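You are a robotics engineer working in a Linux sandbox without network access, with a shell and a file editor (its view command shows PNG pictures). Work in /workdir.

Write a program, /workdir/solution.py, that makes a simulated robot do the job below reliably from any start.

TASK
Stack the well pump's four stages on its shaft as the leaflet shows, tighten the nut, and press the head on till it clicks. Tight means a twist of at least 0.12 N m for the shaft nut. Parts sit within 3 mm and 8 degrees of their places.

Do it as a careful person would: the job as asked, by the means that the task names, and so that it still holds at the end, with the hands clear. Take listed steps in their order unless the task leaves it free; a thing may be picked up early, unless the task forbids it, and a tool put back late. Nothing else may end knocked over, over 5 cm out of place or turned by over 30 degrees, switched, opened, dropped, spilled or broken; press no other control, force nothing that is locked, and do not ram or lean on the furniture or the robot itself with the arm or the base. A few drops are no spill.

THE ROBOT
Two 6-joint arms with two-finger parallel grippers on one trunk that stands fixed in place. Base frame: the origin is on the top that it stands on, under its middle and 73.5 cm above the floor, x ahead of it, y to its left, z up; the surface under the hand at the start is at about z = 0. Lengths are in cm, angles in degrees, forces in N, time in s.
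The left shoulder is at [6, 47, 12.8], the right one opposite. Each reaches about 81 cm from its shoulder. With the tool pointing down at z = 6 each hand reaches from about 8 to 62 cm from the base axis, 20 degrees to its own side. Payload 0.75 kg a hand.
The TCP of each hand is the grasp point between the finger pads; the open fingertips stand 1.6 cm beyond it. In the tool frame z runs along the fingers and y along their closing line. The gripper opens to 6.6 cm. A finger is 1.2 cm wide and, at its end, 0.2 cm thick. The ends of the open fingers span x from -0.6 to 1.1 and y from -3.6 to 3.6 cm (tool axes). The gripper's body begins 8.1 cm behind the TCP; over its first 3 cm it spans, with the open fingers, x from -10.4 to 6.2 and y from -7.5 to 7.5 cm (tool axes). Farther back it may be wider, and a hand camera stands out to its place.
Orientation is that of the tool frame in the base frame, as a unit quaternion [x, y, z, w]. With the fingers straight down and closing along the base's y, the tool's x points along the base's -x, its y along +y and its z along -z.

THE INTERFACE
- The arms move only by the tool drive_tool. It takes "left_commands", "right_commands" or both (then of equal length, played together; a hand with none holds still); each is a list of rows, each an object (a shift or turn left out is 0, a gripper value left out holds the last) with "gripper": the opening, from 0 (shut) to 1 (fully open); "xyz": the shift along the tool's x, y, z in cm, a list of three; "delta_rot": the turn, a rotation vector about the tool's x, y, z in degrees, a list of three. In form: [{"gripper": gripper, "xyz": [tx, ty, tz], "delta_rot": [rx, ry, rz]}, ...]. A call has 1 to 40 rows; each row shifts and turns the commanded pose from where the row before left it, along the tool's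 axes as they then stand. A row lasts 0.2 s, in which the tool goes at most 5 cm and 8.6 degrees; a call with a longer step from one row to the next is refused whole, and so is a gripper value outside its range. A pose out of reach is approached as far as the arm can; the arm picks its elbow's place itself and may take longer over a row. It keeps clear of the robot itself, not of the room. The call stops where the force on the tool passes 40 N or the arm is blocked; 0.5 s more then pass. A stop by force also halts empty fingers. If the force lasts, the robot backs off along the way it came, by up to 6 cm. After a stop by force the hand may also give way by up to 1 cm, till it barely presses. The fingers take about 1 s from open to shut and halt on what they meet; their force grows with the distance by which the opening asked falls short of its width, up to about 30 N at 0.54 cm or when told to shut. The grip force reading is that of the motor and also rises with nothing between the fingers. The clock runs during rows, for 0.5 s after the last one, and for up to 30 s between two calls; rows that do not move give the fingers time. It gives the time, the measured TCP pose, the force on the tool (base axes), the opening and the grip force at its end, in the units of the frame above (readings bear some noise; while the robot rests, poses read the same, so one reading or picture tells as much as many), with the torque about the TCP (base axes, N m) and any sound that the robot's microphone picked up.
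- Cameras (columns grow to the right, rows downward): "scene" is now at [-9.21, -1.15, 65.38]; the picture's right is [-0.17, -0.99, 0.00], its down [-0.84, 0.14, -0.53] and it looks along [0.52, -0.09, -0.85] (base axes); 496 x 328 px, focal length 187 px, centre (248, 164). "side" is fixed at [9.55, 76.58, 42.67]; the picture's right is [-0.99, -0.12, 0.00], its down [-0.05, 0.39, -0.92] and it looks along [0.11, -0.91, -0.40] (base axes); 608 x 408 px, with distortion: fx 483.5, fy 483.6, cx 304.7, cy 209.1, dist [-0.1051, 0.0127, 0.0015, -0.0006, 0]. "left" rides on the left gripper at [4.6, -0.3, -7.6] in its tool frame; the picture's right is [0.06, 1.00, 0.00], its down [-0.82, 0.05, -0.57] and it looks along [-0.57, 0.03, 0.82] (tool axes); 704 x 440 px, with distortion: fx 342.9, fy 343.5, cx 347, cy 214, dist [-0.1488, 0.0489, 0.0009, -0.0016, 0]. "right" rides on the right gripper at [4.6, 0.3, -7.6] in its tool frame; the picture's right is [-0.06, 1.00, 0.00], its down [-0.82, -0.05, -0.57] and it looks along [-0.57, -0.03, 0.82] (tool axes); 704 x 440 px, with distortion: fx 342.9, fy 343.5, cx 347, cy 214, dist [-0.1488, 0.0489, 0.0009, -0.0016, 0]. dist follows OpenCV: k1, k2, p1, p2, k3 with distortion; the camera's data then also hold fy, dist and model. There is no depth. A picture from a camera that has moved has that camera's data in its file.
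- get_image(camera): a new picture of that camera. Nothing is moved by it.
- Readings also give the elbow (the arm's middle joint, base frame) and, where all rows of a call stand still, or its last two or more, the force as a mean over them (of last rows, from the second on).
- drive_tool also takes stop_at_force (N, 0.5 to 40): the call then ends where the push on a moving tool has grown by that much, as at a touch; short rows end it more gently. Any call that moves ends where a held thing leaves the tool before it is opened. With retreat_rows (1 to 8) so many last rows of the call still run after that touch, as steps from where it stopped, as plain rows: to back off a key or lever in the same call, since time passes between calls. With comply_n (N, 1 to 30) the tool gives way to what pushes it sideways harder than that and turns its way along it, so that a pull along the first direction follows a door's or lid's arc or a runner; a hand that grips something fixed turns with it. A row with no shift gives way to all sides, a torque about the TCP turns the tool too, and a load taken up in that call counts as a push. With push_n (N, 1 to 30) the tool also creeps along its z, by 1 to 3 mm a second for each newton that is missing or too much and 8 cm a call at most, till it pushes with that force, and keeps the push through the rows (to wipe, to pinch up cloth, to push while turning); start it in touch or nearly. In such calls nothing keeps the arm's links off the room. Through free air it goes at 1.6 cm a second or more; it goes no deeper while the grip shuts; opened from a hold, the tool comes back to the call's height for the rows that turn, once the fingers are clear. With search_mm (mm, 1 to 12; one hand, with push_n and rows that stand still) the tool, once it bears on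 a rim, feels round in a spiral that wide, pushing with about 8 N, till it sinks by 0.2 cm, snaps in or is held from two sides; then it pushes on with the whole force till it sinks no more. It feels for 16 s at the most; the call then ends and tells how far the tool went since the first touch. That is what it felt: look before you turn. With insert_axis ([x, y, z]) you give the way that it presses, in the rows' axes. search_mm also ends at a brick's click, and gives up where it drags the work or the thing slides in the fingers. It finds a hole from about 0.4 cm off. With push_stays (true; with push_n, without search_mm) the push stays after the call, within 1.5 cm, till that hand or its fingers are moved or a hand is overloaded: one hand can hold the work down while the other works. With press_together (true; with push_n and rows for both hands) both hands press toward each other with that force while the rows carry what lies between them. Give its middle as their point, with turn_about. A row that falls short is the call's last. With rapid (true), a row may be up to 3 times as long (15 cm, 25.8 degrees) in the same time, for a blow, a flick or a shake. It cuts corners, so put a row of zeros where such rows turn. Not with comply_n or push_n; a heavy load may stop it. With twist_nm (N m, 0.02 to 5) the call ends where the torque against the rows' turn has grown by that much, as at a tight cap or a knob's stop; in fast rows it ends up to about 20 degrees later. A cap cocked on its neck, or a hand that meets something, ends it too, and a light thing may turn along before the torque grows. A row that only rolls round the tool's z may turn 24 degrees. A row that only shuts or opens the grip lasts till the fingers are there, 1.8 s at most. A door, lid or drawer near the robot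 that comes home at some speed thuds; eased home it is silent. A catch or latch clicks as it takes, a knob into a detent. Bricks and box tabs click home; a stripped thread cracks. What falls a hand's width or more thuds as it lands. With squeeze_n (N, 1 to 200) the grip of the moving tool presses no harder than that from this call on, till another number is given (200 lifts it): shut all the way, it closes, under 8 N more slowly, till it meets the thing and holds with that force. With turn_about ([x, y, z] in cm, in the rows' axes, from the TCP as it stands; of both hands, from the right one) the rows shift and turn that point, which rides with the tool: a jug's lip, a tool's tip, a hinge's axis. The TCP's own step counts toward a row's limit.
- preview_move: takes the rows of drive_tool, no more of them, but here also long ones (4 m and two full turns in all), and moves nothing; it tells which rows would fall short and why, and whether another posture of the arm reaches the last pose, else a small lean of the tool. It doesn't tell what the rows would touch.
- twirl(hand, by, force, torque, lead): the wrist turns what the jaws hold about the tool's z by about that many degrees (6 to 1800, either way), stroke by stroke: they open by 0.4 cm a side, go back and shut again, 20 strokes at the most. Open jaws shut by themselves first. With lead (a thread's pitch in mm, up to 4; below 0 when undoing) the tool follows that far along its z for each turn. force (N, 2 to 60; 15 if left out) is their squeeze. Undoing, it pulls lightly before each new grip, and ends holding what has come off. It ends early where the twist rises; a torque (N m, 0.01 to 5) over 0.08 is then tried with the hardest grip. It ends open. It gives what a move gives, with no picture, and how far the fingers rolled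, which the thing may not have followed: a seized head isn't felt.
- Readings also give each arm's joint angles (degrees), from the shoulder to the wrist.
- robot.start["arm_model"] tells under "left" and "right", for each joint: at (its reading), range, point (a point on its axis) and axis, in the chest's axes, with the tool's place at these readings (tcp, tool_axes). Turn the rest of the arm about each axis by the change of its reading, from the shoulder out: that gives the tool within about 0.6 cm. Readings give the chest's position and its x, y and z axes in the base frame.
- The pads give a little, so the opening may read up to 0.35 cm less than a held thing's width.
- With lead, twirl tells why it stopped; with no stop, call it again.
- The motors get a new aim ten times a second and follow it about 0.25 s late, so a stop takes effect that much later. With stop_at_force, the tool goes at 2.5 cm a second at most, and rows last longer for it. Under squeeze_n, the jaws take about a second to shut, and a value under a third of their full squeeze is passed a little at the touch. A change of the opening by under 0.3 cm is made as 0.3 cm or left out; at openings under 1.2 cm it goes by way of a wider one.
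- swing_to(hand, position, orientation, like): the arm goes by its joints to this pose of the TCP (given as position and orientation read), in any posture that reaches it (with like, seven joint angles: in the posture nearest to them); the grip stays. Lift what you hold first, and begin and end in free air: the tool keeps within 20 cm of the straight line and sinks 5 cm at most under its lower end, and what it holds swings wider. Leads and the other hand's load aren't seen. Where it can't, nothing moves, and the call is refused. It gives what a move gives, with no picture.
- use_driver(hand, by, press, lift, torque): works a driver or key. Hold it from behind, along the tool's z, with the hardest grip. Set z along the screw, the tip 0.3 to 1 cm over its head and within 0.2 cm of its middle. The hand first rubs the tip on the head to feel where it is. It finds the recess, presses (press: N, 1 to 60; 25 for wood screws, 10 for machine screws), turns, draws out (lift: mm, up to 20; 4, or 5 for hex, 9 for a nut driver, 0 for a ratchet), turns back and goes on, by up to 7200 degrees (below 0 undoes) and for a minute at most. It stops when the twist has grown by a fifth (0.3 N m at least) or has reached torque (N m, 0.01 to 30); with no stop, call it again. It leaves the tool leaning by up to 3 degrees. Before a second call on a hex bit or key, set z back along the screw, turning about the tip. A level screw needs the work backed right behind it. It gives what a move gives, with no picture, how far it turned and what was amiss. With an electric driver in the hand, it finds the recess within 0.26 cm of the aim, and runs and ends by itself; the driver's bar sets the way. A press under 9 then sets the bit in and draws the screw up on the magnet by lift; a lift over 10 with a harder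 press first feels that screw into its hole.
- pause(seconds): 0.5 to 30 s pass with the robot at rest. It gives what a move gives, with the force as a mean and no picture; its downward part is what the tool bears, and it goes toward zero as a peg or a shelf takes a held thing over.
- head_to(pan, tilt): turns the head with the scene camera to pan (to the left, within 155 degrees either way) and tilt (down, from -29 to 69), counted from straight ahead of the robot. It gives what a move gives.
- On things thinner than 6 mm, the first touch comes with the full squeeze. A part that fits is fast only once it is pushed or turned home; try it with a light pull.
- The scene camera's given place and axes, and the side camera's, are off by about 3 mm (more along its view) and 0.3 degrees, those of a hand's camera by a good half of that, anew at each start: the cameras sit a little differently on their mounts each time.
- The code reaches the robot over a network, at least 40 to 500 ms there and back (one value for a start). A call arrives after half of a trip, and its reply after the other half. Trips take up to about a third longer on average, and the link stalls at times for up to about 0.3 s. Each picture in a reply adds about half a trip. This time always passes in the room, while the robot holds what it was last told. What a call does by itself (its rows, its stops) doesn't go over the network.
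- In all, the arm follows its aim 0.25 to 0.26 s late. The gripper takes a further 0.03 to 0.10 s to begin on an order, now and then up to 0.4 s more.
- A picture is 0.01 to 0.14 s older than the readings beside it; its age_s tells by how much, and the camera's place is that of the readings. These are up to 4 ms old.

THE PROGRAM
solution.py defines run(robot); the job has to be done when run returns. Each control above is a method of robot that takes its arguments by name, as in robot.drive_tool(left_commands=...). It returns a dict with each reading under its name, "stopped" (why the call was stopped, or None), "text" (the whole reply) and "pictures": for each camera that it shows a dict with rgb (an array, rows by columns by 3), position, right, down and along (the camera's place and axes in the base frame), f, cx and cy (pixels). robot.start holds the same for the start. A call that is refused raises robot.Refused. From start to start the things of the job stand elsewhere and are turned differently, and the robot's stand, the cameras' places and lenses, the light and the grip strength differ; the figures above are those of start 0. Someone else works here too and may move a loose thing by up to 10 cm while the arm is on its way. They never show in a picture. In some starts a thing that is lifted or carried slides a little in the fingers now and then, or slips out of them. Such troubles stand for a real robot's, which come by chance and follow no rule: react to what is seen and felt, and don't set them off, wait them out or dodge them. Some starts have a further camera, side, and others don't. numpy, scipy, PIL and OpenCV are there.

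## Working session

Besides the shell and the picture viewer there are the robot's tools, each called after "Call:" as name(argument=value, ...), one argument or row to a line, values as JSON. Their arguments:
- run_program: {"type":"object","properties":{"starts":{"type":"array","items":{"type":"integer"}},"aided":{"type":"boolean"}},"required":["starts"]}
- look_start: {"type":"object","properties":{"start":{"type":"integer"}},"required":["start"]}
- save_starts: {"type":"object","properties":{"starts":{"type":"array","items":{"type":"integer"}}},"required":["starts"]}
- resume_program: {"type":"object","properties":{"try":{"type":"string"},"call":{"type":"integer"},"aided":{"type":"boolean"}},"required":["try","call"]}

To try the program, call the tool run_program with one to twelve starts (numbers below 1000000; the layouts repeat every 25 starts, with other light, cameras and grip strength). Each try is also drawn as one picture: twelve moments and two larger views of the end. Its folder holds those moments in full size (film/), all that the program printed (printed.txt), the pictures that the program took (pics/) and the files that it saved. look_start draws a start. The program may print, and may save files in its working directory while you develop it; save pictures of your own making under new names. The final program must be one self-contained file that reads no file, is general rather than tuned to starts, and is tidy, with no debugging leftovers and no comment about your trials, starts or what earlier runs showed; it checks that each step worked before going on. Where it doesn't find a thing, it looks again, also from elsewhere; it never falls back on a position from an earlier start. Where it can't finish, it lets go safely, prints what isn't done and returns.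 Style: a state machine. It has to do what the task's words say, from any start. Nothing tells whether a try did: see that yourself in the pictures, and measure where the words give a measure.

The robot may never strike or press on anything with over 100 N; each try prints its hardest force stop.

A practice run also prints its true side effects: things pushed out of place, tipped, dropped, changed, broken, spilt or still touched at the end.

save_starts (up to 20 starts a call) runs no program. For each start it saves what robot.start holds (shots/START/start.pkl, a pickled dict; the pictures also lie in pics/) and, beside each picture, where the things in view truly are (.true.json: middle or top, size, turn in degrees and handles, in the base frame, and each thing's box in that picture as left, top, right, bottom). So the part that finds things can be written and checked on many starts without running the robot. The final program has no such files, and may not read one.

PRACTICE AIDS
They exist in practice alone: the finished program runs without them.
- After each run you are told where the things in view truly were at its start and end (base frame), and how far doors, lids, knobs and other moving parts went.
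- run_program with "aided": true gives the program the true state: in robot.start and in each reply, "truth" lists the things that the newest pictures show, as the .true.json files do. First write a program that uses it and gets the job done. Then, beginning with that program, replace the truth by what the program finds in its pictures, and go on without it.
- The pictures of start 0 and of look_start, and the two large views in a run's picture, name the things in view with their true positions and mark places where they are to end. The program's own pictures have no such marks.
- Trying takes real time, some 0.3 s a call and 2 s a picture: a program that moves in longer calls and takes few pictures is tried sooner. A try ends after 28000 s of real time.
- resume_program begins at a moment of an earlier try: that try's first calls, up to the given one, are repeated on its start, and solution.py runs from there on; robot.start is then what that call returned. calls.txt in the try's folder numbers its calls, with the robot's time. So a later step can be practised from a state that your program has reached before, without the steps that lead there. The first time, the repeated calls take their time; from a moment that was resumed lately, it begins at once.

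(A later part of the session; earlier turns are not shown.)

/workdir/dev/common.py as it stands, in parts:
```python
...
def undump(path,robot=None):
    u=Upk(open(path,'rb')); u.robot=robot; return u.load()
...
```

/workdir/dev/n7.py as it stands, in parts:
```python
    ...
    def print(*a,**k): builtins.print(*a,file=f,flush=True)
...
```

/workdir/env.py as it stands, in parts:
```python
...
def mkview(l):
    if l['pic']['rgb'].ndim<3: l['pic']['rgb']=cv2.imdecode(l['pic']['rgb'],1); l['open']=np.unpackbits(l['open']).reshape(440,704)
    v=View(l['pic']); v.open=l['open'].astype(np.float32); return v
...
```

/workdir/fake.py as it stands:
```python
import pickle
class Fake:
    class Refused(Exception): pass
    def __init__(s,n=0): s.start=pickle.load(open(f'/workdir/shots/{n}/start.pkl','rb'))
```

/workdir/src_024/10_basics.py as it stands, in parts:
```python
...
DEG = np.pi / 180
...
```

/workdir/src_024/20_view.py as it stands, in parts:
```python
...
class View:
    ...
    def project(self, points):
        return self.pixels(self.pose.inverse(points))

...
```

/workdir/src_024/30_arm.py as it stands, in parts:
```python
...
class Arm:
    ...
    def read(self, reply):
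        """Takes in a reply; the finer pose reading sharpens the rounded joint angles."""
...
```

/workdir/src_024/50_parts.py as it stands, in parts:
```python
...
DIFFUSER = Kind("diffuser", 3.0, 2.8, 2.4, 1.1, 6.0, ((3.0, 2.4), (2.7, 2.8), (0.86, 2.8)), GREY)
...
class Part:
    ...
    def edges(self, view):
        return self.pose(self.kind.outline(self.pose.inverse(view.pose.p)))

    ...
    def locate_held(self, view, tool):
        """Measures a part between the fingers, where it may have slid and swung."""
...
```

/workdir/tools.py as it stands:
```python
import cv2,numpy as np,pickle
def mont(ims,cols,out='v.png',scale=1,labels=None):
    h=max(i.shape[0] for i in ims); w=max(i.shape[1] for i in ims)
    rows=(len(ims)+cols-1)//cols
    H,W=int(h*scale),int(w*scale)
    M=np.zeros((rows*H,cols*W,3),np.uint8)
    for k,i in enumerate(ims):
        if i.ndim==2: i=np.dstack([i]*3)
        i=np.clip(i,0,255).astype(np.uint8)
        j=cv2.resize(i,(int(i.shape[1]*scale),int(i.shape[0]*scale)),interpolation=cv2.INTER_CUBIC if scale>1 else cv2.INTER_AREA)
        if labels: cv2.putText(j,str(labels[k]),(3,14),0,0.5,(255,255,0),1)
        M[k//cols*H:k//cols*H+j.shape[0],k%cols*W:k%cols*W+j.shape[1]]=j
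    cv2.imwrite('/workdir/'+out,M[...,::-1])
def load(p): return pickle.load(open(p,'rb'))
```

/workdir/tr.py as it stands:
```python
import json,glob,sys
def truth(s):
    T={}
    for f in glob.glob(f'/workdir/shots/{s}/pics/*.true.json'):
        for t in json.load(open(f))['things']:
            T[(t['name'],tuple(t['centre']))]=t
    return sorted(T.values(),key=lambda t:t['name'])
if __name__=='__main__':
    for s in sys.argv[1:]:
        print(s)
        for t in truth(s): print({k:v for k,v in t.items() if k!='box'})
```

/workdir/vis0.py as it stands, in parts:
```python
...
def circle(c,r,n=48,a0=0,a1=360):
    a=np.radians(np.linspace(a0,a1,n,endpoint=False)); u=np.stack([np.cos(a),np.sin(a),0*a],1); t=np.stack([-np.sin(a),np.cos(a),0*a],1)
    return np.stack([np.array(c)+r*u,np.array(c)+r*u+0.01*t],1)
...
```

```bash
cd /workdir && sed -n 300,560p src/80_job*; cat dev/common.py dev/f.py dry.py
```

```text
    def carry(self):
        self.axis = self.pump.pose.p
        self.make_way_for(self.arm)
        self.go(self.arm, self.tool_for(HOVER))
        return self.line_up

    # -- states: fitting a part

    def line_up(self):
        """Measures the part in the fingers and the shaft's tip in one picture."""
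        arm = self.arm
        view = arm.look()
        self.part.pose = self.held
        self.part.locate_held(view, arm.tool)
        if not self.holding or self.part.score < 0.35:
            raise Trouble("it is not in the fingers as it was")
        self.grasp.held = arm.tool.inverse * self.part.pose
        self.axis = self.pump.find_tip(view, self.part)
        return self.hang_washer if self.kind is WASHER else self.lower

    def lower(self):
        """Sets the part on the shaft; where it stalls, lifts it a little and tries again close by."""
        arm, centre, height = self.arm, self.axis, SHAFT_TOP + 0.5
        for shift, twist in TRIALS:
            self.axis, twist = centre + shift, twist * self.kind.keyed
            arm.glide(self.tool_for(height + 0.5, twist))
            arm.trim()
            arm.settle(self.tool_for(height, twist), self.grasp.held.p, 0.06, 0.25, 8 if height > SHAFT_TOP else 2)
            if self.descend(twist):
                return self.press if self.kind is HEAD else self.release
            height = self.held.p[2] + 0.35
        raise Trouble("it does not go down the shaft")

    def descend(self, twist):
        """Feels the part down the shaft in short steps; False if it stalls on the way."""
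        kind, wiggled_at = self.kind, np.inf
        landing = LANDING.get(kind, self.seat)
        while True:
            start = self.held.p[2]
            goal = max(start - (1.0 if start > HEX_TOP - 0.8 else 2.0), landing - 1.0)
            self.arm.glide(self.tool_for(goal, twist), pace=0.25)
            height = self.held.p[2]
            if height < landing - 0.65:
                raise Trouble("nothing is there to bear it")
            if goal + 0.35 < height < landing + (0.3 if kind in LANDING or wiggled_at < landing + 1 else 0.15):
                return True
            if start - height < 0.25:
                if kind in (SPACER, BUSH) and height < HEX_TOP - 0.3:
                    return True             # only the fingers cock it; let go, it slides home
                if height > wiggled_at - 0.3:
                    return False
                wiggled_at = height
                self.wiggle(twist)

    def wiggle(self, twist):
        """Bears down lightly on a widening spiral, twisting a keyed part to and fro."""
        height = self.held.p[2] - 0.6
        self.arm.glide(*[self.tool_for(height, twist + self.kind.keyed * a * np.sin(a) * 0.8 * DEG)
                         .shifted(0.03 * a * vec(np.cos(a), np.sin(a), 0)) for a in np.linspace(0, 4 * np.pi, 17)],
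                       pace=0.12)

    def hang_washer(self):
        """Lands the washer aslant on the tip and draws it across, so that its hole catches."""
        arm, upright = self.arm, self.tool_for(SHAFT_TOP)
        side = unit(upright.R[:, 1] * vec(1, 1, 0))

        def tool(rise, along, across, lean):
            washer = Pose(self.axis + (SHAFT_TOP + rise) * UP + along * np.cross(side, UP) + across * side,
                          rot(-lean * DEG * side) @ upright.R @ self.grasp.held.R)
            return washer * self.grasp.held.inverse
        for across in (0, 0.15, -0.15, 0.07, -0.07):
            arm.glide(tool(1.0, -0.2, across, 11))
            arm.trim()
            arm.settle(tool(0.45, -0.2, across, 11), self.grasp.held.p, 0.08, 0.15, tries=3)
            arm.glide(tool(-0.2, -0.2, across, 11), tool(-0.4, 0.15, across, 11), tool(-0.8, 0, 0, 6), pace=0.06)
            if self.held.p[2] < SHAFT_TOP - 0.35:
                return self.release
        raise Trouble("it does not go over the tip")

    def press(self):
        """Pushes the head down harder and harder till it clicks."""
        arm, start = self.arm, self.arm.joints
        arm.heard = ""
        with suppress(Stopped):
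            for push in PUSHES:
                if not arm.clicked:
                    arm.push(start, self.grasp.held(HEAD.grip * UP), self.force_on_shaft(*push))
        self.fastened = arm.clicked
        return self.release

    def release(self):
        self.let_go()
        return self.check

    def check(self):
        """Looks, if need be from several sides, whether the part sits where it should."""
        kind, seat, seen = self.kind, self.seat, None
        for turn in (None, 25, -25):
            view = self.arm.look() if turn is None else self.look_at(self.arm, self.pump.at(seat / 2), turn, 15, 26, 15)
            if view is None:
                continue
            self.pump.follow(view, 1.5 if turn is None else 11, (kind.radius + 0.15, seat, seat + kind.height + 0.9))
            part = find_on_shaft(view, self.pump, kind, seat)
            if part is None:
                continue
            self.part = seen = part
            if kind is NUT and not self.fastened and part.pose.p[2] < LANDING[NUT] + 0.25:
                return self.torque_up if self.snug else self.tighten
            if part.pose.p[2] < seat + 0.25 and part.lean < (4 if kind.large else 8) * DEG:
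                if self.fastened or kind not in LANDING:
                    return self.next_part
        if self.fastened and (kind is HEAD or seen is None or seen.pose.p[2] < seat + 0.5):
            return self.next_part
        if seen is None:
            self.search_from = self.pump.pose.p
            return self.setback("it is not on the shaft", self.survey)
        return self.setback("it is not home", self.retake)

    def spanner(self, point, height):
        """An arm, and its poses above and on the nut, with a point of the tool on the shaft's axis.

        The fingers stand as upright as the arm's reach allows, on two flats, and rolled well back.
        """
        def tool(arm, heading, tilt, z):
            R = turn_onto(-UP, hand_axes(arm.bearing(self.axis), tilt * DEG)[:, 2]) @ hand_axes(heading, 0)
            return Pose(self.axis + z * UP - R @ point, R)
        for tilt in range(0, 15, 2):
            options = []
            for arm in self.arms:
                for heading in heading_of(self.part.pose.R[:, 0]) + DEG * np.arange(0, 360, 60):
                    poses = tool(arm, heading, tilt + 8 * bool(tilt), SHAFT_TOP + 2.2), tool(arm, heading, tilt, height)
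                    above, on = [arm.solve(pose) for pose in poses]
                    if above is not None and on is not None:
                        options.append((abs(on[5] + STROKE / 2) + (arm is not self.arm), arm, *poses))
            if options:
                return min(options, key=lambda option: option[0])[1:]
        raise Trouble("the nut cannot be reached from above")

    def straddle_nut(self, point, height):
        """Sets the open fingers on both sides of the nut; returns the tool's pose there."""
        self.axis = self.pump.pose.p
        arm, above, tool = self.spanner(point, height)
        self.grasp = replace(self.grasp, arm=arm)
        self.make_way_for(arm)
        self.go(arm, above, NUT_FREE + 1)
        arm.glide(tool, pace=0.2, jaws=NUT_FREE + 0.5)
        arm.trim()
        arm.settle(tool, point, 0.08, 0.15, tries=4)
        return tool

    def tighten(self):
        """Runs the nut down in light strokes till it seats."""
        point = PAD * UP
        tool = self.straddle_nut(point, self.part.pose.p[2] + 0.5)
        for _ in range(13):
            self.snug = not self.arm.roll(STROKE, 1.0, NUT_LIGHT, twist=0.1)
            if self.snug:
                return self.release
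            self.arm.roll(-STROKE, 1.0, NUT_FREE)
            tool = tool.shifted(-min(0.08, tool(point)[2] - self.seat - 0.4) * UP)
            self.arm.settle(tool, point, 0.15, 0.25, tries=2)
        raise Trouble("it does not seat")

    def torque_up(self):
        """Takes the nut with the full grip, holds the pump down by it and turns it till it is tight.

        The first pull drags the stack round, so the nut is eased off to unwind it and pulled once more.
        """
        self.straddle_nut(PAD, self.seat + 0.45)
        arm, down = self.arm, self.force_on_shaft(1.5, 0, 10)
        arm.set_jaws(0, still=1)
        arm.push(arm.joints, PAD, down)
        self.snug = not arm.roll(STROKE / 2, 0.3, 0, twist=NUT_TWIST - 0.01 * self.setbacks)
        self.fastened = self.snug and self.eased
        if self.snug and not self.eased:
            arm.push(arm.joints, PAD, down)
            arm.roll(-22 * DEG, 0.05, 0)
            self.eased = True
        self.let_go()
        return self.check if self.snug else self.setback("it is not tight yet", self.check)

    def next_part(self):
        if self.kind is HEAD:
            return self.finish
        self.pump.built = self.done = self.done + 1
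        self.setbacks, self.fastened, self.grasp = 0, False, None
        if self.kind is HEAD:
            self.find_pump_again()          # tightening the nut may have turned it
        return self.choose

    def finish(self):
        print("The pump is assembled.")
        self.make_way_for(None)

    # -- states: putting things right

    def recover(self):
        """Goes on according to where the part in work is now."""
        if self.search_from is None:
            return self.clear_view
        if self.grasp is None:
            return self.survey
        arm = self.arm
        arm.follow([arm.joints], still=2)
        at_shaft = self.at_shaft(arm.tool(PAD))
        if self.holding:
            if at_shaft:
                self.lift_off_shaft()
                self.find_pump_again()
            return self.carry if self.setbacks % 3 else self.put_back
        self.search_from = arm.tool(PAD)
        self.forget(self.part)
        self.let_go()
        return self.check if at_shaft or self.at_shaft(self.part.pose.p) else self.survey

    def retake(self):
        """Prepares to lift a part that has stuck on the shaft and to fit it afresh."""
        self.fastened = self.snug = False
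        if self.kind is NUT and self.part.pose.p[2] < LANDING[NUT] + 0.25:
            return self.tighten
        _, grasp = plan_grasp(self.room(), self.pump, self.arms, self.part, self.seat, self.arm.tool)
        if grasp is None:
            raise Trouble("it cannot be taken off again")
        self.grasp = grasp
        self.make_way_for(self.arm)
        self.go(self.arm, stood_back(grasp.tool_on(self.part)), JAW)
        return self.pick

    def put_back(self):
        """Sets the part down where it was taken, to take it afresh."""
        self.make_way_for(self.arm)
        self.go(self.arm, self.taken_at.shifted(3 * UP))
        self.arm.glide(self.taken_at, pace=0.2)
        self.let_go()
        self.search_from = self.taken_at(PAD)
        return self.survey

    def give_up(self):
        print("Not done: " + ", ".join(kind.name for kind, _ in STACK[self.done:]) + ".")
        if self.grasp and self.holding:
            if self.at_shaft(self.held.p):
                self.lift_off_shaft()
            self.put_back()
        elif self.grasp:
            self.let_go()
        if self.pump:
            self.make_way_for(None)


def run(robot):
    job = Job(robot)
    state = job.clear_view
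    while state:
        state = job.advance(state)


import pickle, time, io, traceback, os
np.set_printoptions(suppress=True, linewidth=200)
KINDS_T={'stage impeller':IMPELLER,'steel spacer':SPACER,'stage diffuser':DIFFUSER,'bronze bush':BUSH,'bearing spider':SPIDER,'shaft washer':WASHER,'shaft nut':NUT}
class Proxy:
    def __init__(s,robot,n=0,start=None):
        s._r=robot; s.n=n; s.start=start or robot.start; s.Refused=robot.Refused; s.last=robot.start
    def __getattr__(s,name):
        f=getattr(s._r,name)
        def g(**k):
            s.n+=1
            r=f(**k); s.last=r
            t=r.get('text','')
            if r.get('stopped') or 'short' in t or r.get('sound') or 'sound' in t or 'hear' in t: print('   !call',s.n,name,r.get('stopped'),'|',t[:130].replace('\n',' '),'|',[l for l in t.split('\n') if 'sound' in l or 'hear' in l or 'short' in l][:3])
            return r
        return g
class Pk(pickle.Pickler):
    def persistent_id(s,o):
        if isinstance(o,Proxy) or type(o).__name__=='Fake': return 'robot'
        if isinstance(o,Kind): return 'g:'+o.name.upper()
        if isinstance(o,type) and globals().get(o.__name__) is o and o.__module__==Job.__module__: return 'g:'+o.__name__
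class Upk(pickle.Unpickler):
    def persistent_load(s,i): return s.robot if i=='robot' else globals()[i[2:]]
def dump(o,path):
    with open(path,'wb') as f: Pk(f).dump(o)
def undump(path,robot=None):
    u=Upk(open(path,'rb')); u.robot=robot; return u.load()
LOG=[]; NOW={}
_look=Arm.look
def look(self):
    v=_look(self); j=NOW.get('job')
    LOG.append(dict(state=NOW.get('state'),done=j.done,n=self.robot.n,side=self.side,joints=v.joints,opening=v.opening,errors=self.errors.copy(),open=v.open>0,
        pic=dict(rgb=v.rgb,f=v.focal[0],fy=v.focal[1],cx=v.centre[0],cy=v.centre[1],dist=v.lens,position=v.pose.p,right=v.pose.R[:,0],down=v.pose.R[:,1],along=v.pose.R[:,2]),
        tool=self.tool,pump=j.pump.pose,tray=j.pump.tray,leaflet=j.pump.leaflet,part=j.part and Part(j.part.kind,j.part.pose),held=j.grasp and j.grasp.held,truth=self.reply.get('truth')))
    return v
Arm.look=look
def true_parts(T):
    parts=[]
    for t in T:
        k=KINDS_T.get(t['name'],HEAD); c=np.array(t['centre']); tilt=t['tilt']
        R=rot_z(t['yaw']*DEG)
        if 60<tilt<120: R=rot_y(-np.pi/2)
        elif 3<tilt<60: R=rot_y(tilt*DEG*np.sign(c[0]-35))@R
        parts.append(Part(k,Pose(c-R[:,2]*k.height/2,R)))
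    return parts
def near_truth(job,p):
    T=[t for t in job.robot.last.get('truth') or [] if KINDS_T.get(t['name'],HEAD) is job.part.kind]
    if not T: return ''
    t=min(T,key=lambda t:dist(t['centre'],p)); return f"truth {t['centre']} yaw {t['yaw']} tilt {t['tilt']}"
def report(job,name,nxt):
    P=job.part; g=job.grasp
    if name=='survey': print('   ',' '.join('%s%s(%.1f,%.1f,%.1f)%.2f'%(p.kind.name[:3],'L'*int(p.lying),*p.middle,p.score) for p in job.loose),'looks',sum(l['state']=='survey' for l in LOG))
    if name=='calibrate': print('   pump',job.pump.pose.p.round(2),[(len(a.sightings),(a.errors[:6]/DEG).round(1),a.errors[6:9].round(1)) for a in job.arms])
    if not g or not P: return
    if name in ('inspect','line_up','check'):
        print('  ',P.kind.name,g.arm.side,'mid',P.middle.round(2),'yaw %.0f lean %.1f sc %.2f'%(heading_of(P.pose.R[:,0])/DEG,P.lean/DEG,P.score),
              'tooltilt %.0f'%(np.arctan2(-g.held.R[0,2],-g.held.R[2,2])/DEG), *(('axis',(job.axis-job.pump.pose.p).round(2),'pad',g.held.inverse(PAD).round(2)) if name=='line_up' else ('rise %.2f'%(P.pose.p[2]-job.seat),) if name=='check' else ()))
    if name=='pick': print('   open',job.arm.opening,'force',job.arm.reply[job.arm.side+'_finger_force'],'pad in part',g.held.inverse(PAD).round(2))
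def spy(cls,name,after):
    f=getattr(cls,name)
    def g(self,*a,**k):
        try: return f(self,*a,**k)
        finally: after(self,*a,**k)
    g.__name__=name; setattr(cls,name,g)
def foot(): j=NOW['job']; return (j.held.p-j.axis).round(2)
spy(Arm,'glide',lambda s,*a,**k: NOW['state'] in('lower','hang_washer') and print('    %s'%('g' if len(a)<4 else 'WIGGLE'),foot(),s.opening))
spy(Arm,'push',lambda s,q,p,f: print('    push',f.round(1),foot(),'lean %.1f'%(np.arccos(NOW['job'].held.axis[2])/DEG),s.heard))
_rest=Arm.rest
def rest(s):
    if NOW.get('state')!='clear_view': print('    before rest: M',s.reply[s.side+'_moment'],'F',s.reply[s.side+'_ft_force'],'q5 %.1f'%(s.joints[5]/DEG),s.opening)
    _rest(s)
Arm.rest=rest
spy(Arm,'roll',lambda s,a,*r,**k: print('    tw %.2f %.2f q5 %.0f'%(s.twist,s.opening,s.joints[5]/DEG),(s.tool(PAD)-NOW['job'].axis).round(2)) if 0<a<0.2 else a>0 and print('    roll',(s.tool(PAD*UP)-NOW['job'].axis).round(2),'q5 %.0f'%(s.joints[5]/DEG),s.opening,s.reply[s.side+'_finger_force'],s.reply[s.side+'_moment']))
_follow=Pump.follow
def follow(s,view,reach,cover=None):
    ok=_follow(s,view,reach,cover); o=s.pose.offset_from(s.tray); print('    follow',reach,ok,o[:2].round(2),'yaw %.1f'%(o[5]/DEG)); return ok
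Pump.follow=follow
_examine=Job.examine
def short_name(p): return '%s%s(%.1f,%.1f,%.1f)%.2f'%(p.kind.name[:3],'L'*int(p.lying),*p.middle,p.score)
def examine(s,view,part):
    a=short_name(part); r=_examine(s,view,part); print('    examine',a,'->',*map(short_name,r),'' if view else 'NO VIEW'); return r
Job.examine=examine
def dev_loop(job,state,stop=lambda job,name:False):
    NOW['job']=job; t0=time.time(); short=[]; _sb=Job.setback
    def sb(s,why,then): short.append('%d%s/%s: %s'%(s.done,s.kind.name[:3],NOW['state'],str(why)[:70])); return _sb(s,why,then)
    Job.setback=sb
    try:
        while state:
            name=state.__name__; NOW['state']=name
            for a in job.arms: a.reply={k:v for k,v in a.reply.items() if k!='pictures'}
            if name in('choose','lower','hang_washer','tighten','torque_up','recover','survey','pick'): dump((job,name,job.robot.n),'ck_%04d_%s_%d.pkl'%(job.robot.n,name,job.done))
            if stop(job,name): break
            print('[%d] t=%.0f real=%.0f %s %d'%(job.robot.n,job.robot.last.get('t',0),time.time()-t0,name,job.done))
            state=job.advance(state); report(job,name,state)
    except Exception: print(traceback.format_exc()[-900:])
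    for l in LOG: l['pic']['rgb']=cv2.imencode('.png',l['pic']['rgb'])[1]; l['open']=np.packbits(l['open'])
    dump(LOG,'log.pkl'); print('END done',job.done,'real %.0f'%(time.time()-t0),short)
def resume(robot,path):
    px=Proxy(robot); job,name,n=undump(path,px); px.n=n; job.robot=px
    return job,getattr(job,name)
def run(robot):
    global print
    import builtins
    f=open('log.txt','w')
    def print(*a,**k):
        builtins.print(*a,file=f,flush=True)
        if a and a[0]=='END done': builtins.print(*[str(x)[:300] for x in a])
    job=Job(Proxy(robot)); dev_loop(job,job.clear_view)
"""kinematic dry run: arms follow exactly; vision stubbed"""
exec(open('/workdir/env.py').read())
class Dry(Fake):
    def __init__(s,n):
        Fake.__init__(s,n); s.t=0; s.n=0; s.last=s.start; s.strokes=0
def dry_drive(self,aims,jaws=None,**o):
    last=self.chain(self.aim)[2]; job=self.robot.job
    for a in aims:
        p=self.chain(a)[2]; d=p.offset_from(last); last=p
        assert np.linalg.norm(d[:3])<=5 and (np.linalg.norm(d[3:])<=8.6*DEG or NOW['state'] in('tighten','torque_up')),('long row',d)
    roll=np.abs(aims[-1]-self.aim)[:5].max()<1e-9 and len(aims)>3 and abs(aims[-1]-self.aim)[5]>0.5
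    if roll: self.joints=self.joints+(aims[-1]-self.aim); self.target=self.joints
    else: self.joints=self.target.copy()
    self.aim=aims[-1].copy()
    self.robot.t+=0.5+0.2*len(aims); self.robot.n+=1
    if jaws is not None: self.opening=max(np.ravel(jaws)[-1],job.kind.width-0.2)
    if NOW['state']=='press': self.heard='snap'
    self.twist=0.3
    if NOW['state']=='lower' and job.held.p[2]<LANDING.get(job.kind,job.seat): self.joints=self.solve(job.tool_for(LANDING.get(job.kind,job.seat)),-1)
    if 'twist_nm' in o:
        self.robot.strokes+=1
        if self.robot.strokes>7: raise Stopped('torque')
    return self.reply
Arm.drive=dry_drive
Arm.rest=lambda self:None
def dry_look(self):
    self.robot.pics+=1; v=View(self.robot.start['pictures'][self.side],self.camera_at(self.joints)); v.joints,v.opening=self.joints,self.opening; self.mask_fingers(v); return v
Arm.look=dry_look
def ok(self,*a): self.score=0.9
Part.locate=Part.locate_held=Part.refine=Part.slide=ok
Pump.find_tip=lambda self,*a:self.pose.p
def sight(self,arm,*a): arm.sightings.append(0)
Pump.sight=sight
def ff(self,v): self.finger_fit=1
Arm.find_fingers=ff
Pump.follow=lambda *a,**k:True
def find_parts(view,pump,room,middle,reach,suspect=None):
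    if suspect: return [suspect]
    return [Part(p.kind,p.pose,0.7) for p in TRUE if dist(p.middle,view.pose.p)<42 and dist(p.middle[:2],middle[:2])<reach and view.shows(view.project(p.pose(p.kind.cloud()))).mean()>0.75]
def find_on_shaft(view,pump,kind,seat): return Part(kind,Pose(pump.at(17.7 if kind is NUT and not job.fastened else seat)))
import builtins
if __name__=='__main__':
  for s in map(int,sys.argv[1:]):
    TRUE=true_parts(truth(s))
    if s==2:
        for p in TRUE:
            if p.lying: m=p.middle; R=rot_y(np.pi/2)@rot_z(np.pi/2); p.pose=Pose(m-0.6*R[:,2],R); print(m)
    if 1:pass
    pass; y0=Y0[s%25]; R=Dry(s); R.pics=0; job=Job(R); R.job=NOW["job"]=job; t0=time.time()
    if not any(p.kind is HEAD for p in TRUE): TRUE.append(Part(HEAD,Pose(vec(35.2+18,y0-28,0.6)) if s in(10,11) else Pose(vec(35.2+12,y0-38,1.2))))
    p=find_pump(View(R.start['pictures']['scene'])); P=Pose(vec(35.2,y0,0)); job.pump=Pump(P,P*p.pose.inverse*p.leaflet)
    Job.seek_pump=lambda self:self.calibrate
    state=job.clear_view; out=[]; _p=builtins.print; print=lambda *a,**k:None
    while state:
        if state.__name__=='choose' and not job.known(job.kind): out.append(job.kind.name[:3]+':none'); state=job.next_part; continue
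        try:
            name=NOW['state']=state.__name__; n=R.pics; sb=job.setbacks; state=state()
            if name=='survey': out.append(f'survey{R.pics-n}({len(job.loose)}/{len(TRUE)})'+str([(p.kind.name,p.middle.round(1)) for p in TRUE if all(dist(p.middle,q.middle)>.1 for q in job.loose)]))
            if name=='pick': g=job.grasp; out.append(f"{job.kind.name[:1]}{g.arm.side[0]}{np.arctan2(-g.held.R[0,2],-g.held.R[2,2])/DEG:.0f}")
            if name=='tighten': out.append('T%s%.0f'%(job.arm.side[0],np.arccos(-job.arm.tool.axis[2])/DEG))
            if job.setbacks>sb: raise Trouble('setback')
        except Trouble as t:
            out.append(f'!!{name}:{job.kind.name}:{t}{job.part.middle.round(1)}'); state=job.next_part
    print=_p; print(s,y0,' '.join(out),'sim %.0f calls %d pics %d cpu %.0f'%(R.t,R.n,R.pics,time.time()-t0),flush=True)
```

```bash
cd /workdir && cat env.py | head -80; cat ed.py; grep -n "diffuser\|Step" runs/024_start109/log.txt | sed -n 1,60p; ls runs | tail -30
```

```text
import sys,glob
exec(''.join(open(f).read() for f in sorted(glob.glob('/workdir/src/*.py'))))
exec(open('/workdir/dev/common.py').read())
from fake import Fake
from tools import *; from dbg import *
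def mkview(l):
    if l['pic']['rgb'].ndim<3: l['pic']['rgb']=cv2.imdecode(l['pic']['rgb'],1); l['open']=np.unpackbits(l['open']).reshape(440,704)
    v=View(l['pic']); v.open=l['open'].astype(np.float32); return v
def show(v,P,half=None,scale=3,extra=None):
    half=half or int(400/scale/1.0/ 1)
    im,box=crop(v,P.middle,half,scale)
    overlay(v,P.edges(v)[:,0],scale,box,im=im)
    if extra is not None: overlay(v,extra,scale,box,color=(0,255,0),im=im)
    return im
from tr import truth
import collections
Y0={s:y for y,ss in {-15:(14,22),-10:(0,1,2,3,5,7,9,17,20,21,23,24),-5:(16,),0:(4,8,10,11,12,13,15,18),5:(6,19)}.items() for s in ss}
def all_truth(LL,s):
    T={}
    for t in [t for l in LL for t in l['truth'] or []]:
        if t['name'] in KINDS_T or t['name']=='discharge head': T[t['name'],tuple(np.round(t['centre']))]=t
    P=true_parts(T.values()); off=LL[-1].get('tray',LL[-1]['pump'])*Pose(-vec(35.2,Y0[s%25],0))
    for p in P: p.pose=off*p.pose
    return P
R0=Fake(0); arms=[Arm(R0,'right'),Arm(R0,'left')]
def mkpump(l,s):
    if 'leaflet' in l: p=Pump(l.get('tray',l['pump']),l['leaflet']); p.pose=l['pump']; p.built=l['done']; return p
    p=find_pump(View(Fake(s%25).start['pictures']['scene'])); return Pump(l['pump'],l['pump']*p.pose.inverse*p.leaflet)
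def sub(f,*pairs):
    f='/workdir/'+f; s=open(f).read()
    for a,b in zip(pairs[::2],pairs[1::2]):
        assert a in s,(f,a)
        s=s.replace(a,b)
    open(f,'w').write(s)
def between(f,a,b,new):
    f='/workdir/'+f; s=open(f).read(); i=s.index(a); j=s.index(b,i) if b else len(s)
    open(f,'w').write(s[:i]+new+s[j:])
72:   diffuser left mid [ 20.25 -18.74   2.35] yaw -0 lean 0.3 sc 0.64 tooltilt 40
77:   diffuser left mid [ 35.46 -10.05  22.31] yaw 15 lean 1.0 sc 0.57 tooltilt 39 axis [-0.09  0.    0.  ] pad [ 0.05 -0.14  1.12]
93:   diffuser left mid [ 35.57 -10.05   6.53] yaw 6 lean 0.7 sc 0.60 tooltilt 39 rise -0.07
146:   diffuser right mid [24.95 -6.19  2.55] yaw -1 lean 0.5 sc 0.67 tooltilt 28
151:   diffuser right mid [ 35.58 -10.06  22.45] yaw -45 lean 0.8 sc 0.64 tooltilt 29 axis [0. 0. 0.] pad [0.   0.18 1.08]
165:   diffuser right mid [35.52 -9.92  8.9 ] yaw 3 lean 1.0 sc 0.61 tooltilt 29 rise -0.10
215:   diffuser right mid [ 35.33 -26.7    2.52] yaw 1 lean 0.7 sc 0.69 tooltilt 16
220:   diffuser right mid [ 35.46 -10.01  21.93] yaw 16 lean 1.1 sc 0.57 tooltilt 17 axis [0. 0. 0.] pad [0.   0.01 1.22]
234:   diffuser right mid [35.49 -9.95 11.31] yaw 3 lean 0.3 sc 0.55 tooltilt 17 rise -0.09
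283:   diffuser right mid [ 34.54 -50.06   2.52] yaw -3 lean 1.1 sc 0.70 tooltilt 16
288:Step 12, diffuser: it is not in the fingers as it was
289:   diffuser right mid [ 35.53 -10.07  21.74] yaw 121 lean 17.5 sc 0.28 tooltilt 16 axis [0. 0. 0.] pad [ 0.01 -0.06  1.17]
294:Step 12, diffuser: it is not in the fingers as it was
295:   diffuser right mid [ 35.54 -10.03  21.82] yaw 121 lean 18.5 sc 0.29 tooltilt 16 axis [0. 0. 0.] pad [ 0.01 -0.06  1.17]
300:Step 12, diffuser: it is not in the fingers as it was
301:   diffuser right mid [ 35.55 -10.1   21.78] yaw 120 lean 18.0 sc 0.27 tooltilt 16 axis [0. 0. 0.] pad [ 0.01 -0.06  1.17]
310:   diffuser right mid [ 34.86 -49.82   2.45] yaw -3 lean 0.3 sc 0.74 tooltilt 10
315:   diffuser right mid [ 35.35 -10.07  22.05] yaw 119 lean 1.7 sc 0.59 tooltilt 11 axis [0. 0. 0.] pad [ 0.01 -0.13  1.07]
327:   diffuser right mid [35.56 -9.93 13.7 ] yaw -0 lean 0.2 sc 0.61 tooltilt 11 rise -0.10
022_start0
023_start0
023_start1
023_start10
023_start14
023_start2
023_start4
023_start6
023_start7
024_start101
024_start102
024_start103
024_start107
024_start109
024_start110
024_start111
024_start114
024_start116
024_start120
024_start122
024_start123
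025_start101
025_start103
025_start109
025_start111
025_start116
025_start120
026_start101
027_start101
028_start101
```

```bash
cd /workdir && grep -n "" runs/024_start114/log.txt | sed -n '/choose 14/,$p' | head -150
```

```text
387:[493] t=0 real=2128 choose 14
388:[493] t=0 real=2129 inspect 14
389:    examine was(31.5,17.1,2.1)0.92 -> was(31.9,17.1,2.1)0.89 
390:   washer right mid [31.87 17.09  2.14] yaw 0 lean 0.1 sc 0.89 tooltilt 32
391:[495] t=0 real=2137 pick 14
392:Step 15, washer: the fingers missed it
393:   open 2.56 force 32.8 pad in part [ 0.09  0.16 -0.25]
394:[500] t=954 real=2148 recover 14
395:[504] t=960 real=2190 survey 14
396:    nut(19.8,-27.2,1.9)0.88 hea(36.0,-48.5,3.1)0.65 was(31.6,17.0,2.1)0.91 busL(31.1,15.6,2.1)0.34 looks 32
397:[507] t=0 real=2204 choose 14
398:[508] t=973 real=2209 inspect 14
399:    examine was(31.6,17.0,2.1)0.91 -> was(31.9,17.1,2.1)0.87 
400:   washer right mid [31.87 17.09  2.14] yaw 0 lean 0.2 sc 0.87 tooltilt 32
401:[510] t=0 real=2218 pick 14
402:Step 15, washer: the fingers missed it
403:   open 2.56 force 33.3 pad in part [ 0.09  0.16 -0.25]
404:[517] t=992 real=2234 recover 14
405:[521] t=998 real=2281 survey 14
406:    nut(19.8,-27.2,1.9)0.88 hea(36.0,-48.5,3.1)0.65 was(31.6,17.1,2.1)0.92 busL(33.2,0.5,2.7)0.40 busL(31.1,15.6,2.1)0.34 looks 33
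407:[524] t=0 real=2294 choose 14
408:[525] t=1013 real=2300 inspect 14
409:    examine was(31.6,17.1,2.1)0.92 -> was(31.8,17.1,2.1)0.88 
410:   washer right mid [31.85 17.07  2.13] yaw 0 lean 0.0 sc 0.88 tooltilt 32
411:[527] t=0 real=2308 pick 14
412:Step 15, washer: the fingers missed it
413:   open 2.56 force 33.5 pad in part [ 0.09  0.16 -0.25]
414:[532] t=1027 real=2318 recover 14
415:[536] t=1033 real=2327 survey 14
416:    nut(19.8,-27.2,1.9)0.88 hea(36.0,-48.5,3.1)0.65 was(31.6,17.1,2.1)0.92 busL(33.2,0.5,2.7)0.40 busL(31.1,15.6,2.1)0.34 looks 34
417:[539] t=0 real=2338 choose 14
418:[540] t=1047 real=2344 inspect 14
419:    examine was(31.6,17.1,2.1)0.92 -> was(31.9,17.1,2.2)0.86 
420:   washer right mid [31.87 17.07  2.16] yaw 1 lean 0.2 sc 0.86 tooltilt 32
421:[542] t=0 real=2352 pick 14
422:Step 15, washer: the fingers missed it
423:   open 2.56 force 33.3 pad in part [ 0.09  0.16 -0.25]
424:[545] t=1060 real=2360 recover 14
425:[549] t=1065 real=2367 survey 14
426:    nut(19.8,-27.2,1.9)0.88 hea(36.0,-48.5,3.1)0.65 was(31.6,17.0,2.1)0.90 busL(33.2,0.5,2.7)0.40 looks 35
427:[552] t=0 real=2379 choose 14
428:[553] t=1078 real=2384 inspect 14
429:    examine was(31.6,17.0,2.1)0.90 -> was(31.9,17.1,2.1)0.74 
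430:   washer right mid [31.93 17.09  2.13] yaw 0 lean 0.1 sc 0.74 tooltilt 36
431:[555] t=0 real=2393 pick 14
432:   open 1.69 force 33.2 pad in part [0.47 0.45 0.12]
433:[559] t=1094 real=2434 carry 14
434:[560] t=1098 real=2441 line_up 14
435:   washer right mid [ 35.15 -14.38  20.79] yaw -0 lean 3.6 sc 0.51 tooltilt 40 axis [-0.   -0.01  0.  ] pad [0.4  0.36 0.07]
436:[561] t=0 real=2443 hang_washer 14
437:    g [-0.2  -0.16 19.43] 1.69
438:    g [ 0.04  0.07 17.38] 1.69
439:[565] t=1109 real=2509 release 14
440:[568] t=1114 real=2528 check 14
441:    follow 1.5 True [0.13 0.2 ] yaw -0.1
442:   washer right mid [ 35.08 -14.34  16.85] yaw 0 lean 0.7 sc 0.58 tooltilt 40 rise -0.05
443:[569] t=0 real=2530 next_part 14
444:[569] t=0 real=2530 choose 15
445:[569] t=0 real=2530 inspect 15
446:    examine nut(19.8,-27.2,1.9)0.88 -> nut(19.8,-27.2,1.9)0.87 
447:   nut right mid [ 19.78 -27.19   1.87] yaw 21 lean 0.1 sc 0.87 tooltilt 16
448:[571] t=0 real=2536 pick 15
449:   open 1.4 force 33.1 pad in part [0.06 0.1  0.78]
450:[575] t=1126 real=2548 carry 15
451:[576] t=1130 real=2556 line_up 15
452:   nut right mid [ 35.03 -14.32  21.44] yaw -15 lean 1.2 sc 0.65 tooltilt 14 axis [-0.04 -0.06  0.  ] pad [0.06 0.11 0.71]
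453:[577] t=0 real=2558 lower 15
454:    g [ 0.15  0.1  19.48] 1.4
455:    g [-0.05 -0.03 17.69] 1.4
456:    g [-0.02  0.   17.67] 1.4
457:[583] t=1139 real=2611 release 15
458:[586] t=1144 real=2635 check 15
459:    follow 1.5 True [0.12 0.18] yaw 0.0
460:   nut right mid [ 34.99 -14.33  18.43] yaw 44 lean 2.4 sc 0.65 tooltilt 14 rise 0.63
461:[587] t=0 real=2637 tighten 15
462:    roll [-0.11  0.03 18.04] q5 121 1.44 12.5 [-0.05, 0.12, 0.02]
463:    roll [-0.07 -0.02 17.82] q5 122 1.44 12.2 [0.06, 0.1, 0.03]
464:    roll [-0.09 -0.02 17.77] q5 122 1.44 11.9 [0.02, 0.06, -0.01]
465:    roll [-0.07  0.01 17.74] q5 122 1.44 12.0 [-0.02, 0.12, 0.04]
466:    roll [-0.05 -0.   17.78] q5 122 1.44 11.9 [-0.02, 0.06, 0.02]
467:    roll [-0.05 -0.01 17.71] q5 122 1.44 11.5 [0.02, 0.05, 0.0]
468:    roll [-0.04 -0.04 17.76] q5 122 1.44 11.9 [-0.1, 0.07, 0.04]
469:   !call 604 drive_tool stopped in row 12 (right hand): the torque grew by the amount asked; the commanded pose is now the measured one | t: 1201.7 left_position: [30.25, 50.68, 25.11] left_orientation: [-0.088, 0.996, -0.013, 0.0] left_ft_force: [-0.1, 0.8, -0.4] lef | []
470:    before rest: M [-0.03, 0.0, -0.1] F [-0.7, -1.1, 0.7] q5 116.8 1.48
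471:    roll [-0.05  0.   17.72] q5 117 1.44 12.1 [-0.09, 0.05, -0.02]
472:[605] t=1203 real=3008 release 15
473:[608] t=1207 real=3023 check 15
474:    follow 1.5 True [0.11 0.23] yaw -0.3
475:   nut right mid [ 34.95 -14.21  18.14] yaw 49 lean 1.1 sc 0.73 tooltilt 14 rise 0.34
476:[609] t=0 real=3025 torque_up 15
477:    push [  1.    1.1 -10. ] [ 0.29 -0.13 16.83] lean 14.5 
478:    tw 0.18 1.40 q5 -120 [ 0.01 -0.08 17.5 ]
479:    tw 0.22 1.40 q5 -116 [ 0.01 -0.09 17.49]
480:    tw 0.30 1.40 q5 -112 [ 0.   -0.09 17.49]
481:    tw 0.32 1.40 q5 -109 [ 0.   -0.09 17.49]
482:[620] t=1230 real=3115 check 15
483:    follow 1.5 True [0.14 0.23] yaw -0.0
484:   nut right mid [ 35.02 -14.32  17.91] yaw 36 lean 1.0 sc 0.81 tooltilt 14 rise 0.11
485:[621] t=0 real=3117 next_part 15
486:    follow 11 True [0.17 0.19] yaw -0.1
487:[623] t=0 real=3125 choose 16
488:[623] t=0 real=3125 inspect 16
489:    examine hea(36.0,-48.5,3.1)0.65 -> hea(35.9,-48.5,3.1)0.68 
490:   head right mid [ 35.92 -48.48   3.09] yaw -3 lean 0.2 sc 0.68 tooltilt 16
491:[625] t=0 real=3131 pick 16
492:   open 3.56 force 32.8 pad in part [ 0.21 -0.    2.96]
493:[630] t=1249 real=3142 carry 16
494:[631] t=1254 real=3155 line_up 16
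495:   head right mid [ 34.91 -14.5   22.51] yaw 61 lean 0.1 sc 0.76 tooltilt 16 axis [0. 0. 0.] pad [0.16 0.   2.97]
496:[632] t=0 real=3157 lower 16
497:    g [-0.02 -0.02 19.48] 3.56
498:    g [ 0.04  0.07 17.47] 3.56
499:    g [ 0.02  0.04 17.23] 3.56
500:[637] t=1262 real=3209 press 16
501:    push [ 0.7  0.7 -8. ] [ 0.02  0.05 17.16] lean 1.1 
502:    push [  1.3   1.5 -14. ] [ 0.01  0.05 17.  ] lean 0.8 
503:   !call 640 drive_tool None | t: 1268.5 left_position: [30.25, 50.68, 25.12] left_orientation: [-0.088, 0.996, -0.013, 0.001] left_ft_force: [-0.4, 0.1, -0.1] l | ['heard: snap']
504:    push [  2.    2.2 -19. ] [-0.04 -0.07 16.72] lean 0.7 snap
505:[640] t=1268 real=3279 release 16
506:[643] t=1273 real=3293 check 16
507:    follow 1.5 True [0.16 0.13] yaw 0.1
508:   head right mid [ 35.07 -14.33  18.77] yaw -0 lean 0.6 sc 0.72 tooltilt 16 rise -0.03
509:[644] t=0 real=3294 next_part 16
510:[644] t=0 real=3294 finish 16
511:The pump is assembled.
512:END done 16 real 3300 ["7spa/lower: a pose is out of the left arm's reach", '11dif/inspect: it is not where it was', '14was/pick: the fingers missed it', '14was/pick: the fingers missed it', '14was/pick: the fingers missed it', '14was/pick: the fingers missed it']
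```

```bash
cd /workdir && cat > q16.py <<'E'
exec(open('/workdir/env.py').read())
L=undump('runs/024_start109/log.pkl')
ls=[l for l in L if l['state']=='line_up' and l['done']==11]
ims=[]
for l in ls:
    v=mkview(l); P=Part(DIFFUSER,l['tool']*l['held']); P.locate_held(v,l['tool']); print(P.lean/DEG,P.score)
    im=v.rgb.copy()
    for p in v.project(P.edges(v)[:,0]): cv2.circle(im,tuple(int(x) for x in p),1,(255,0,0),-1)
    ims.append(im)
from PIL import Image
Image.fromarray(np.concatenate([np.concatenate(ims[:2],1),np.concatenate(ims[2:4],1)],0)).save('v.png')
E
python3 q16.py
```

```text
17.490479871955007 0.28035431248801096
18.5080056940305 0.28995823860168457
18.03487135245796 0.27392718666478205
1.7053554389048913 0.5897180769178603
```

View /workdir/v.png

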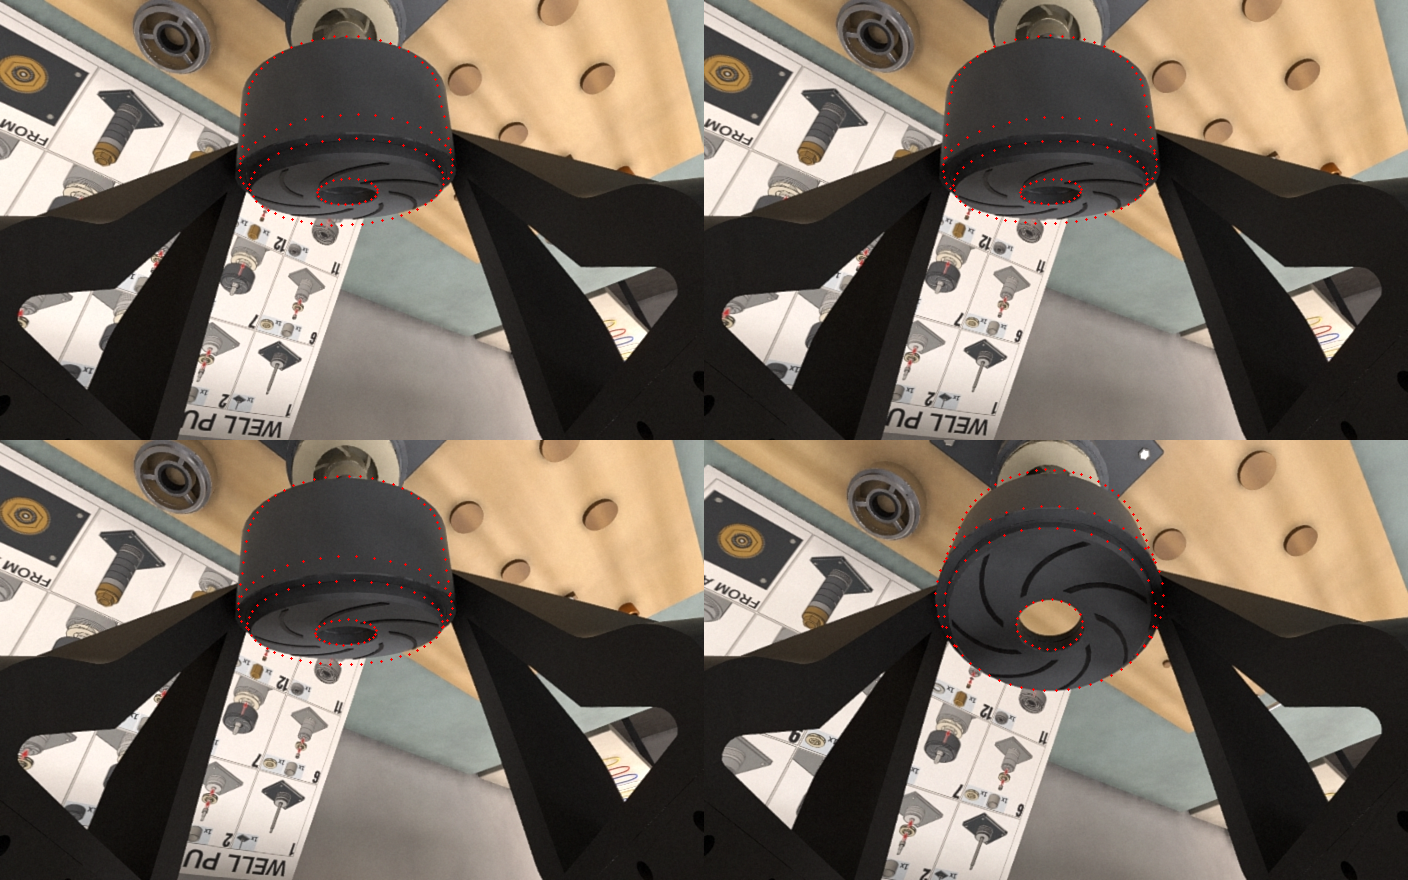

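```bash
cd /workdir && for s in 101 102 103 107 109 110 111 114 116 120 122 123; do echo == $s; sed -n '/line_up 16/,$p' runs/024_start$s/log.txt | grep -E "push|head (left|right)|Step" | cut -c1-150; done
```

```text
== 101
   head right mid [35.46 -9.91 22.66] yaw 60 lean 0.3 sc 0.74 tooltilt 16 axis [0. 0. 0.] pad [0.11 0.   3.  ]
    push [ 0.6  0.8 -8. ] [ 0.01  0.01 17.2 ] lean 0.8 
    push [  1.2   1.6 -14. ] [ 0.   -0.02 16.99] lean 0.6 
    push [  1.9   2.4 -19. ] [-0.04 -0.08 16.9 ] lean 0.7 
    push [  2.2   2.7 -23. ] [-0.06 -0.13 16.66] lean 0.8 snap
   head right mid [35.35 -9.79 18.77] yaw 1 lean 0.3 sc 0.69 tooltilt 16 rise -0.03
== 102
== 103
   head right mid [ 35.59 -10.    22.01] yaw 60 lean 0.8 sc 0.76 tooltilt 15 axis [0. 0. 0.] pad [0.21 0.   3.72]
    push [ 0.6  0.8 -8. ] [ 0.07  0.14 17.15] lean 1.0 
    push [  1.2   1.6 -14. ] [ 0.04  0.11 16.96] lean 0.7 
    push [  1.9   2.3 -19. ] [ 0.04  0.07 16.63] lean 0.3 snap
   head right mid [35.65 -9.81 18.75] yaw -1 lean 0.6 sc 0.67 tooltilt 15 rise -0.05
== 107
   head right mid [36.23 -8.99 22.35] yaw 59 lean 0.7 sc 0.76 tooltilt 16 axis [0. 0. 0.] pad [0.02 0.01 2.94]
    push [ 0.6  0.8 -8. ] [-0.17 -0.21 16.99] lean 0.4 
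    push [  1.2   1.6 -14. ] [-0.17 -0.22 16.73] lean 0.8 snap
   head right mid [36.   -9.27 18.81] yaw 2 lean 1.4 sc 0.69 tooltilt 16 rise 0.01
== 109
   head right mid [35.47 -9.95 22.57] yaw -0 lean 0.3 sc 0.75 tooltilt 16 axis [0. 0. 0.] pad [0.02 0.05 3.07]
    push [ 0.6  0.8 -8. ] [ 0.03 -0.   17.13] lean 0.8 
    push [  1.2   1.6 -14. ] [-0.02 -0.04 16.93] lean 0.8 
    push [  1.9   2.3 -19. ] [-0.03 -0.08 16.7 ] lean 0.7 snap
   head right mid [ 35.45 -10.01  18.72] yaw -1 lean 0.5 sc 0.70 tooltilt 16 rise -0.08
== 110
   head right mid [34.69  0.35 22.66] yaw 60 lean 0.4 sc 0.71 tooltilt 28 axis [0. 0. 0.] pad [ 0.08 -0.    2.96]
    push [ 0.5  0.9 -8. ] [-0.2  -0.19 17.1 ] lean 0.2 
    push [  1.    1.7 -14. ] [-0.26 -0.33 16.96] lean 0.6 
    push [  1.6   2.6 -19. ] [-0.28 -0.37 16.92] lean 0.8 
    push [  1.8   3.  -23. ] [-0.33 -0.39 16.91] lean 0.8 
    push [  0.   0. -26.] [-0.41 -0.53 16.77] lean 1.4 
    push [  3.6   6.  -26. ] [-0.39 -0.51 16.76] lean 1.4 
    push [  2.1   3.4 -29. ] [-0.41 -0.51 16.74] lean 1.5 
    push [ -0.5   5.  -26. ] [-0.44 -0.47 16.73] lean 1.8 
    push [  4.6   1.9 -26. ] [-0.4  -0.56 16.73] lean 1.9 
Step 17, head: it is not home
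   head right mid [34.58  0.04 18.89] yaw -1 lean 3.7 sc 0.67 tooltilt 28 rise 0.10
   head right mid [34.7   0.19 22.59] yaw -0 lean 3.0 sc 0.72 tooltilt 25 axis [0. 0. 0.] pad [0.06 0.1  3.07]
    push [ 0.5  0.9 -8. ] [ 0.14  0.04 17.46] lean 0.9 
    push [  1.    1.7 -14. ] [ 0.04 -0.09 17.1 ] lean 0.3 snap
   head right mid [34.62  0.14 18.76] yaw -4 lean 0.6 sc 0.68 tooltilt 25 rise -0.04
== 111
   head right mid [35.03  0.42 22.57] yaw 60 lean 0.3 sc 0.74 tooltilt 28 axis [0. 0. 0.] pad [ 0.19 -0.    2.92]
    push [ 0.5  0.9 -8. ] [-0.11 -0.06 17.19] lean 0.4 
    push [  1.    1.7 -14. ] [-0.18 -0.17 16.97] lean 0.0 
    push [  1.6   2.6 -19. ] [-0.25 -0.28 16.9 ] lean 0.4 
    push [  1.8   3.  -23. ] [-0.27 -0.3  16.89] lean 0.6 
    push [  0.   0. -26.] [-0.35 -0.4  16.8 ] lean 1.0 
    push [  3.7   6.  -26. ] [-0.33 -0.4  16.79] lean 1.0 
    push [  2.1   3.4 -29. ] [-0.33 -0.38 16.75] lean 1.0 
    push [ -0.5   5.  -26. ] [-0.36 -0.37 16.74] lean 1.3 
    push [  4.6   1.8 -26. ] [-0.33 -0.42 16.71] lean 1.5 snap
   head right mid [34.86  0.31 18.87] yaw 0 lean 1.9 sc 0.69 tooltilt 28 rise 0.08
== 114
   head right mid [ 34.91 -14.5   22.51] yaw 61 lean 0.1 sc 0.76 tooltilt 16 axis [0. 0. 0.] pad [0.16 0.   2.97]
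    push [ 0.7  0.7 -8. ] [ 0.02  0.05 17.16] lean 1.1 
    push [  1.3   1.5 -14. ] [ 0.01  0.05 17.  ] lean 0.8 
    push [  2.    2.2 -19. ] [-0.04 -0.07 16.72] lean 0.7 snap
   head right mid [ 35.07 -14.33  18.77] yaw -0 lean 0.6 sc 0.72 tooltilt 16 rise -0.03
== 116
   head right mid [35.39 -4.99 22.71] yaw 60 lean 0.2 sc 0.74 tooltilt 22 axis [0. 0. 0.] pad [0.18 0.   3.06]
    push [ 0.6  0.8 -8. ] [ 0.01  0.12 17.18] lean 0.2 
    push [  1.1   1.6 -14. ] [ 0.03  0.06 16.98] lean 0.5 
    push [  1.7   2.5 -19. ] [-0.01  0.02 16.73] lean 0.8 snap
   head right mid [35.42 -4.78 18.76] yaw 1 lean 0.4 sc 0.72 tooltilt 22 rise -0.04
== 120
   head right mid [ 35.2  -10.13  22.52] yaw -1 lean 0.4 sc 0.71 tooltilt 16 axis [0. 0. 0.] pad [0.03 0.06 3.02]
    push [ 0.6  0.8 -8. ] [ 0.06  0.03 17.1 ] lean 1.1 
    push [  1.2   1.6 -14. ] [ 0.04  0.05 16.96] lean 1.0 
    push [  1.9   2.3 -19. ] [ 0.07  0.02 16.65] lean 0.6 snap
   head right mid [ 35.51 -10.19  18.73] yaw 2 lean 0.5 sc 0.67 tooltilt 16 rise -0.07
== 122
   head right mid [ 35.83 -15.    22.77] yaw 59 lean 0.3 sc 0.73 tooltilt 16 axis [0. 0. 0.] pad [0.14 0.01 3.02]
    push [ 0.7  0.7 -8. ] [-0.03 -0.01 17.21] lean 0.5 
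    push [  1.4   1.5 -14. ] [-0.04 -0.08 16.67] lean 0.8 snap
   head right mid [ 35.76 -15.03  18.76] yaw 1 lean 0.1 sc 0.70 tooltilt 16 rise -0.04
== 123
   head right mid [34.95 -8.94 22.34] yaw 0 lean 0.5 sc 0.77 tooltilt 16 axis [0. 0. 0.] pad [0.06 0.11 3.04]
    push [ 0.6  0.8 -8. ] [-0.06 -0.04 17.17] lean 0.6 
    push [  1.2   1.6 -14. ] [-0.07 -0.04 17.02] lean 0.6 
    push [  1.8   2.4 -19. ] [-0.12 -0.11 16.75] lean 0.4 snap
   head right mid [34.98 -9.09 18.81] yaw 0 lean 1.1 sc 0.71 tooltilt 16 rise 0.01
```

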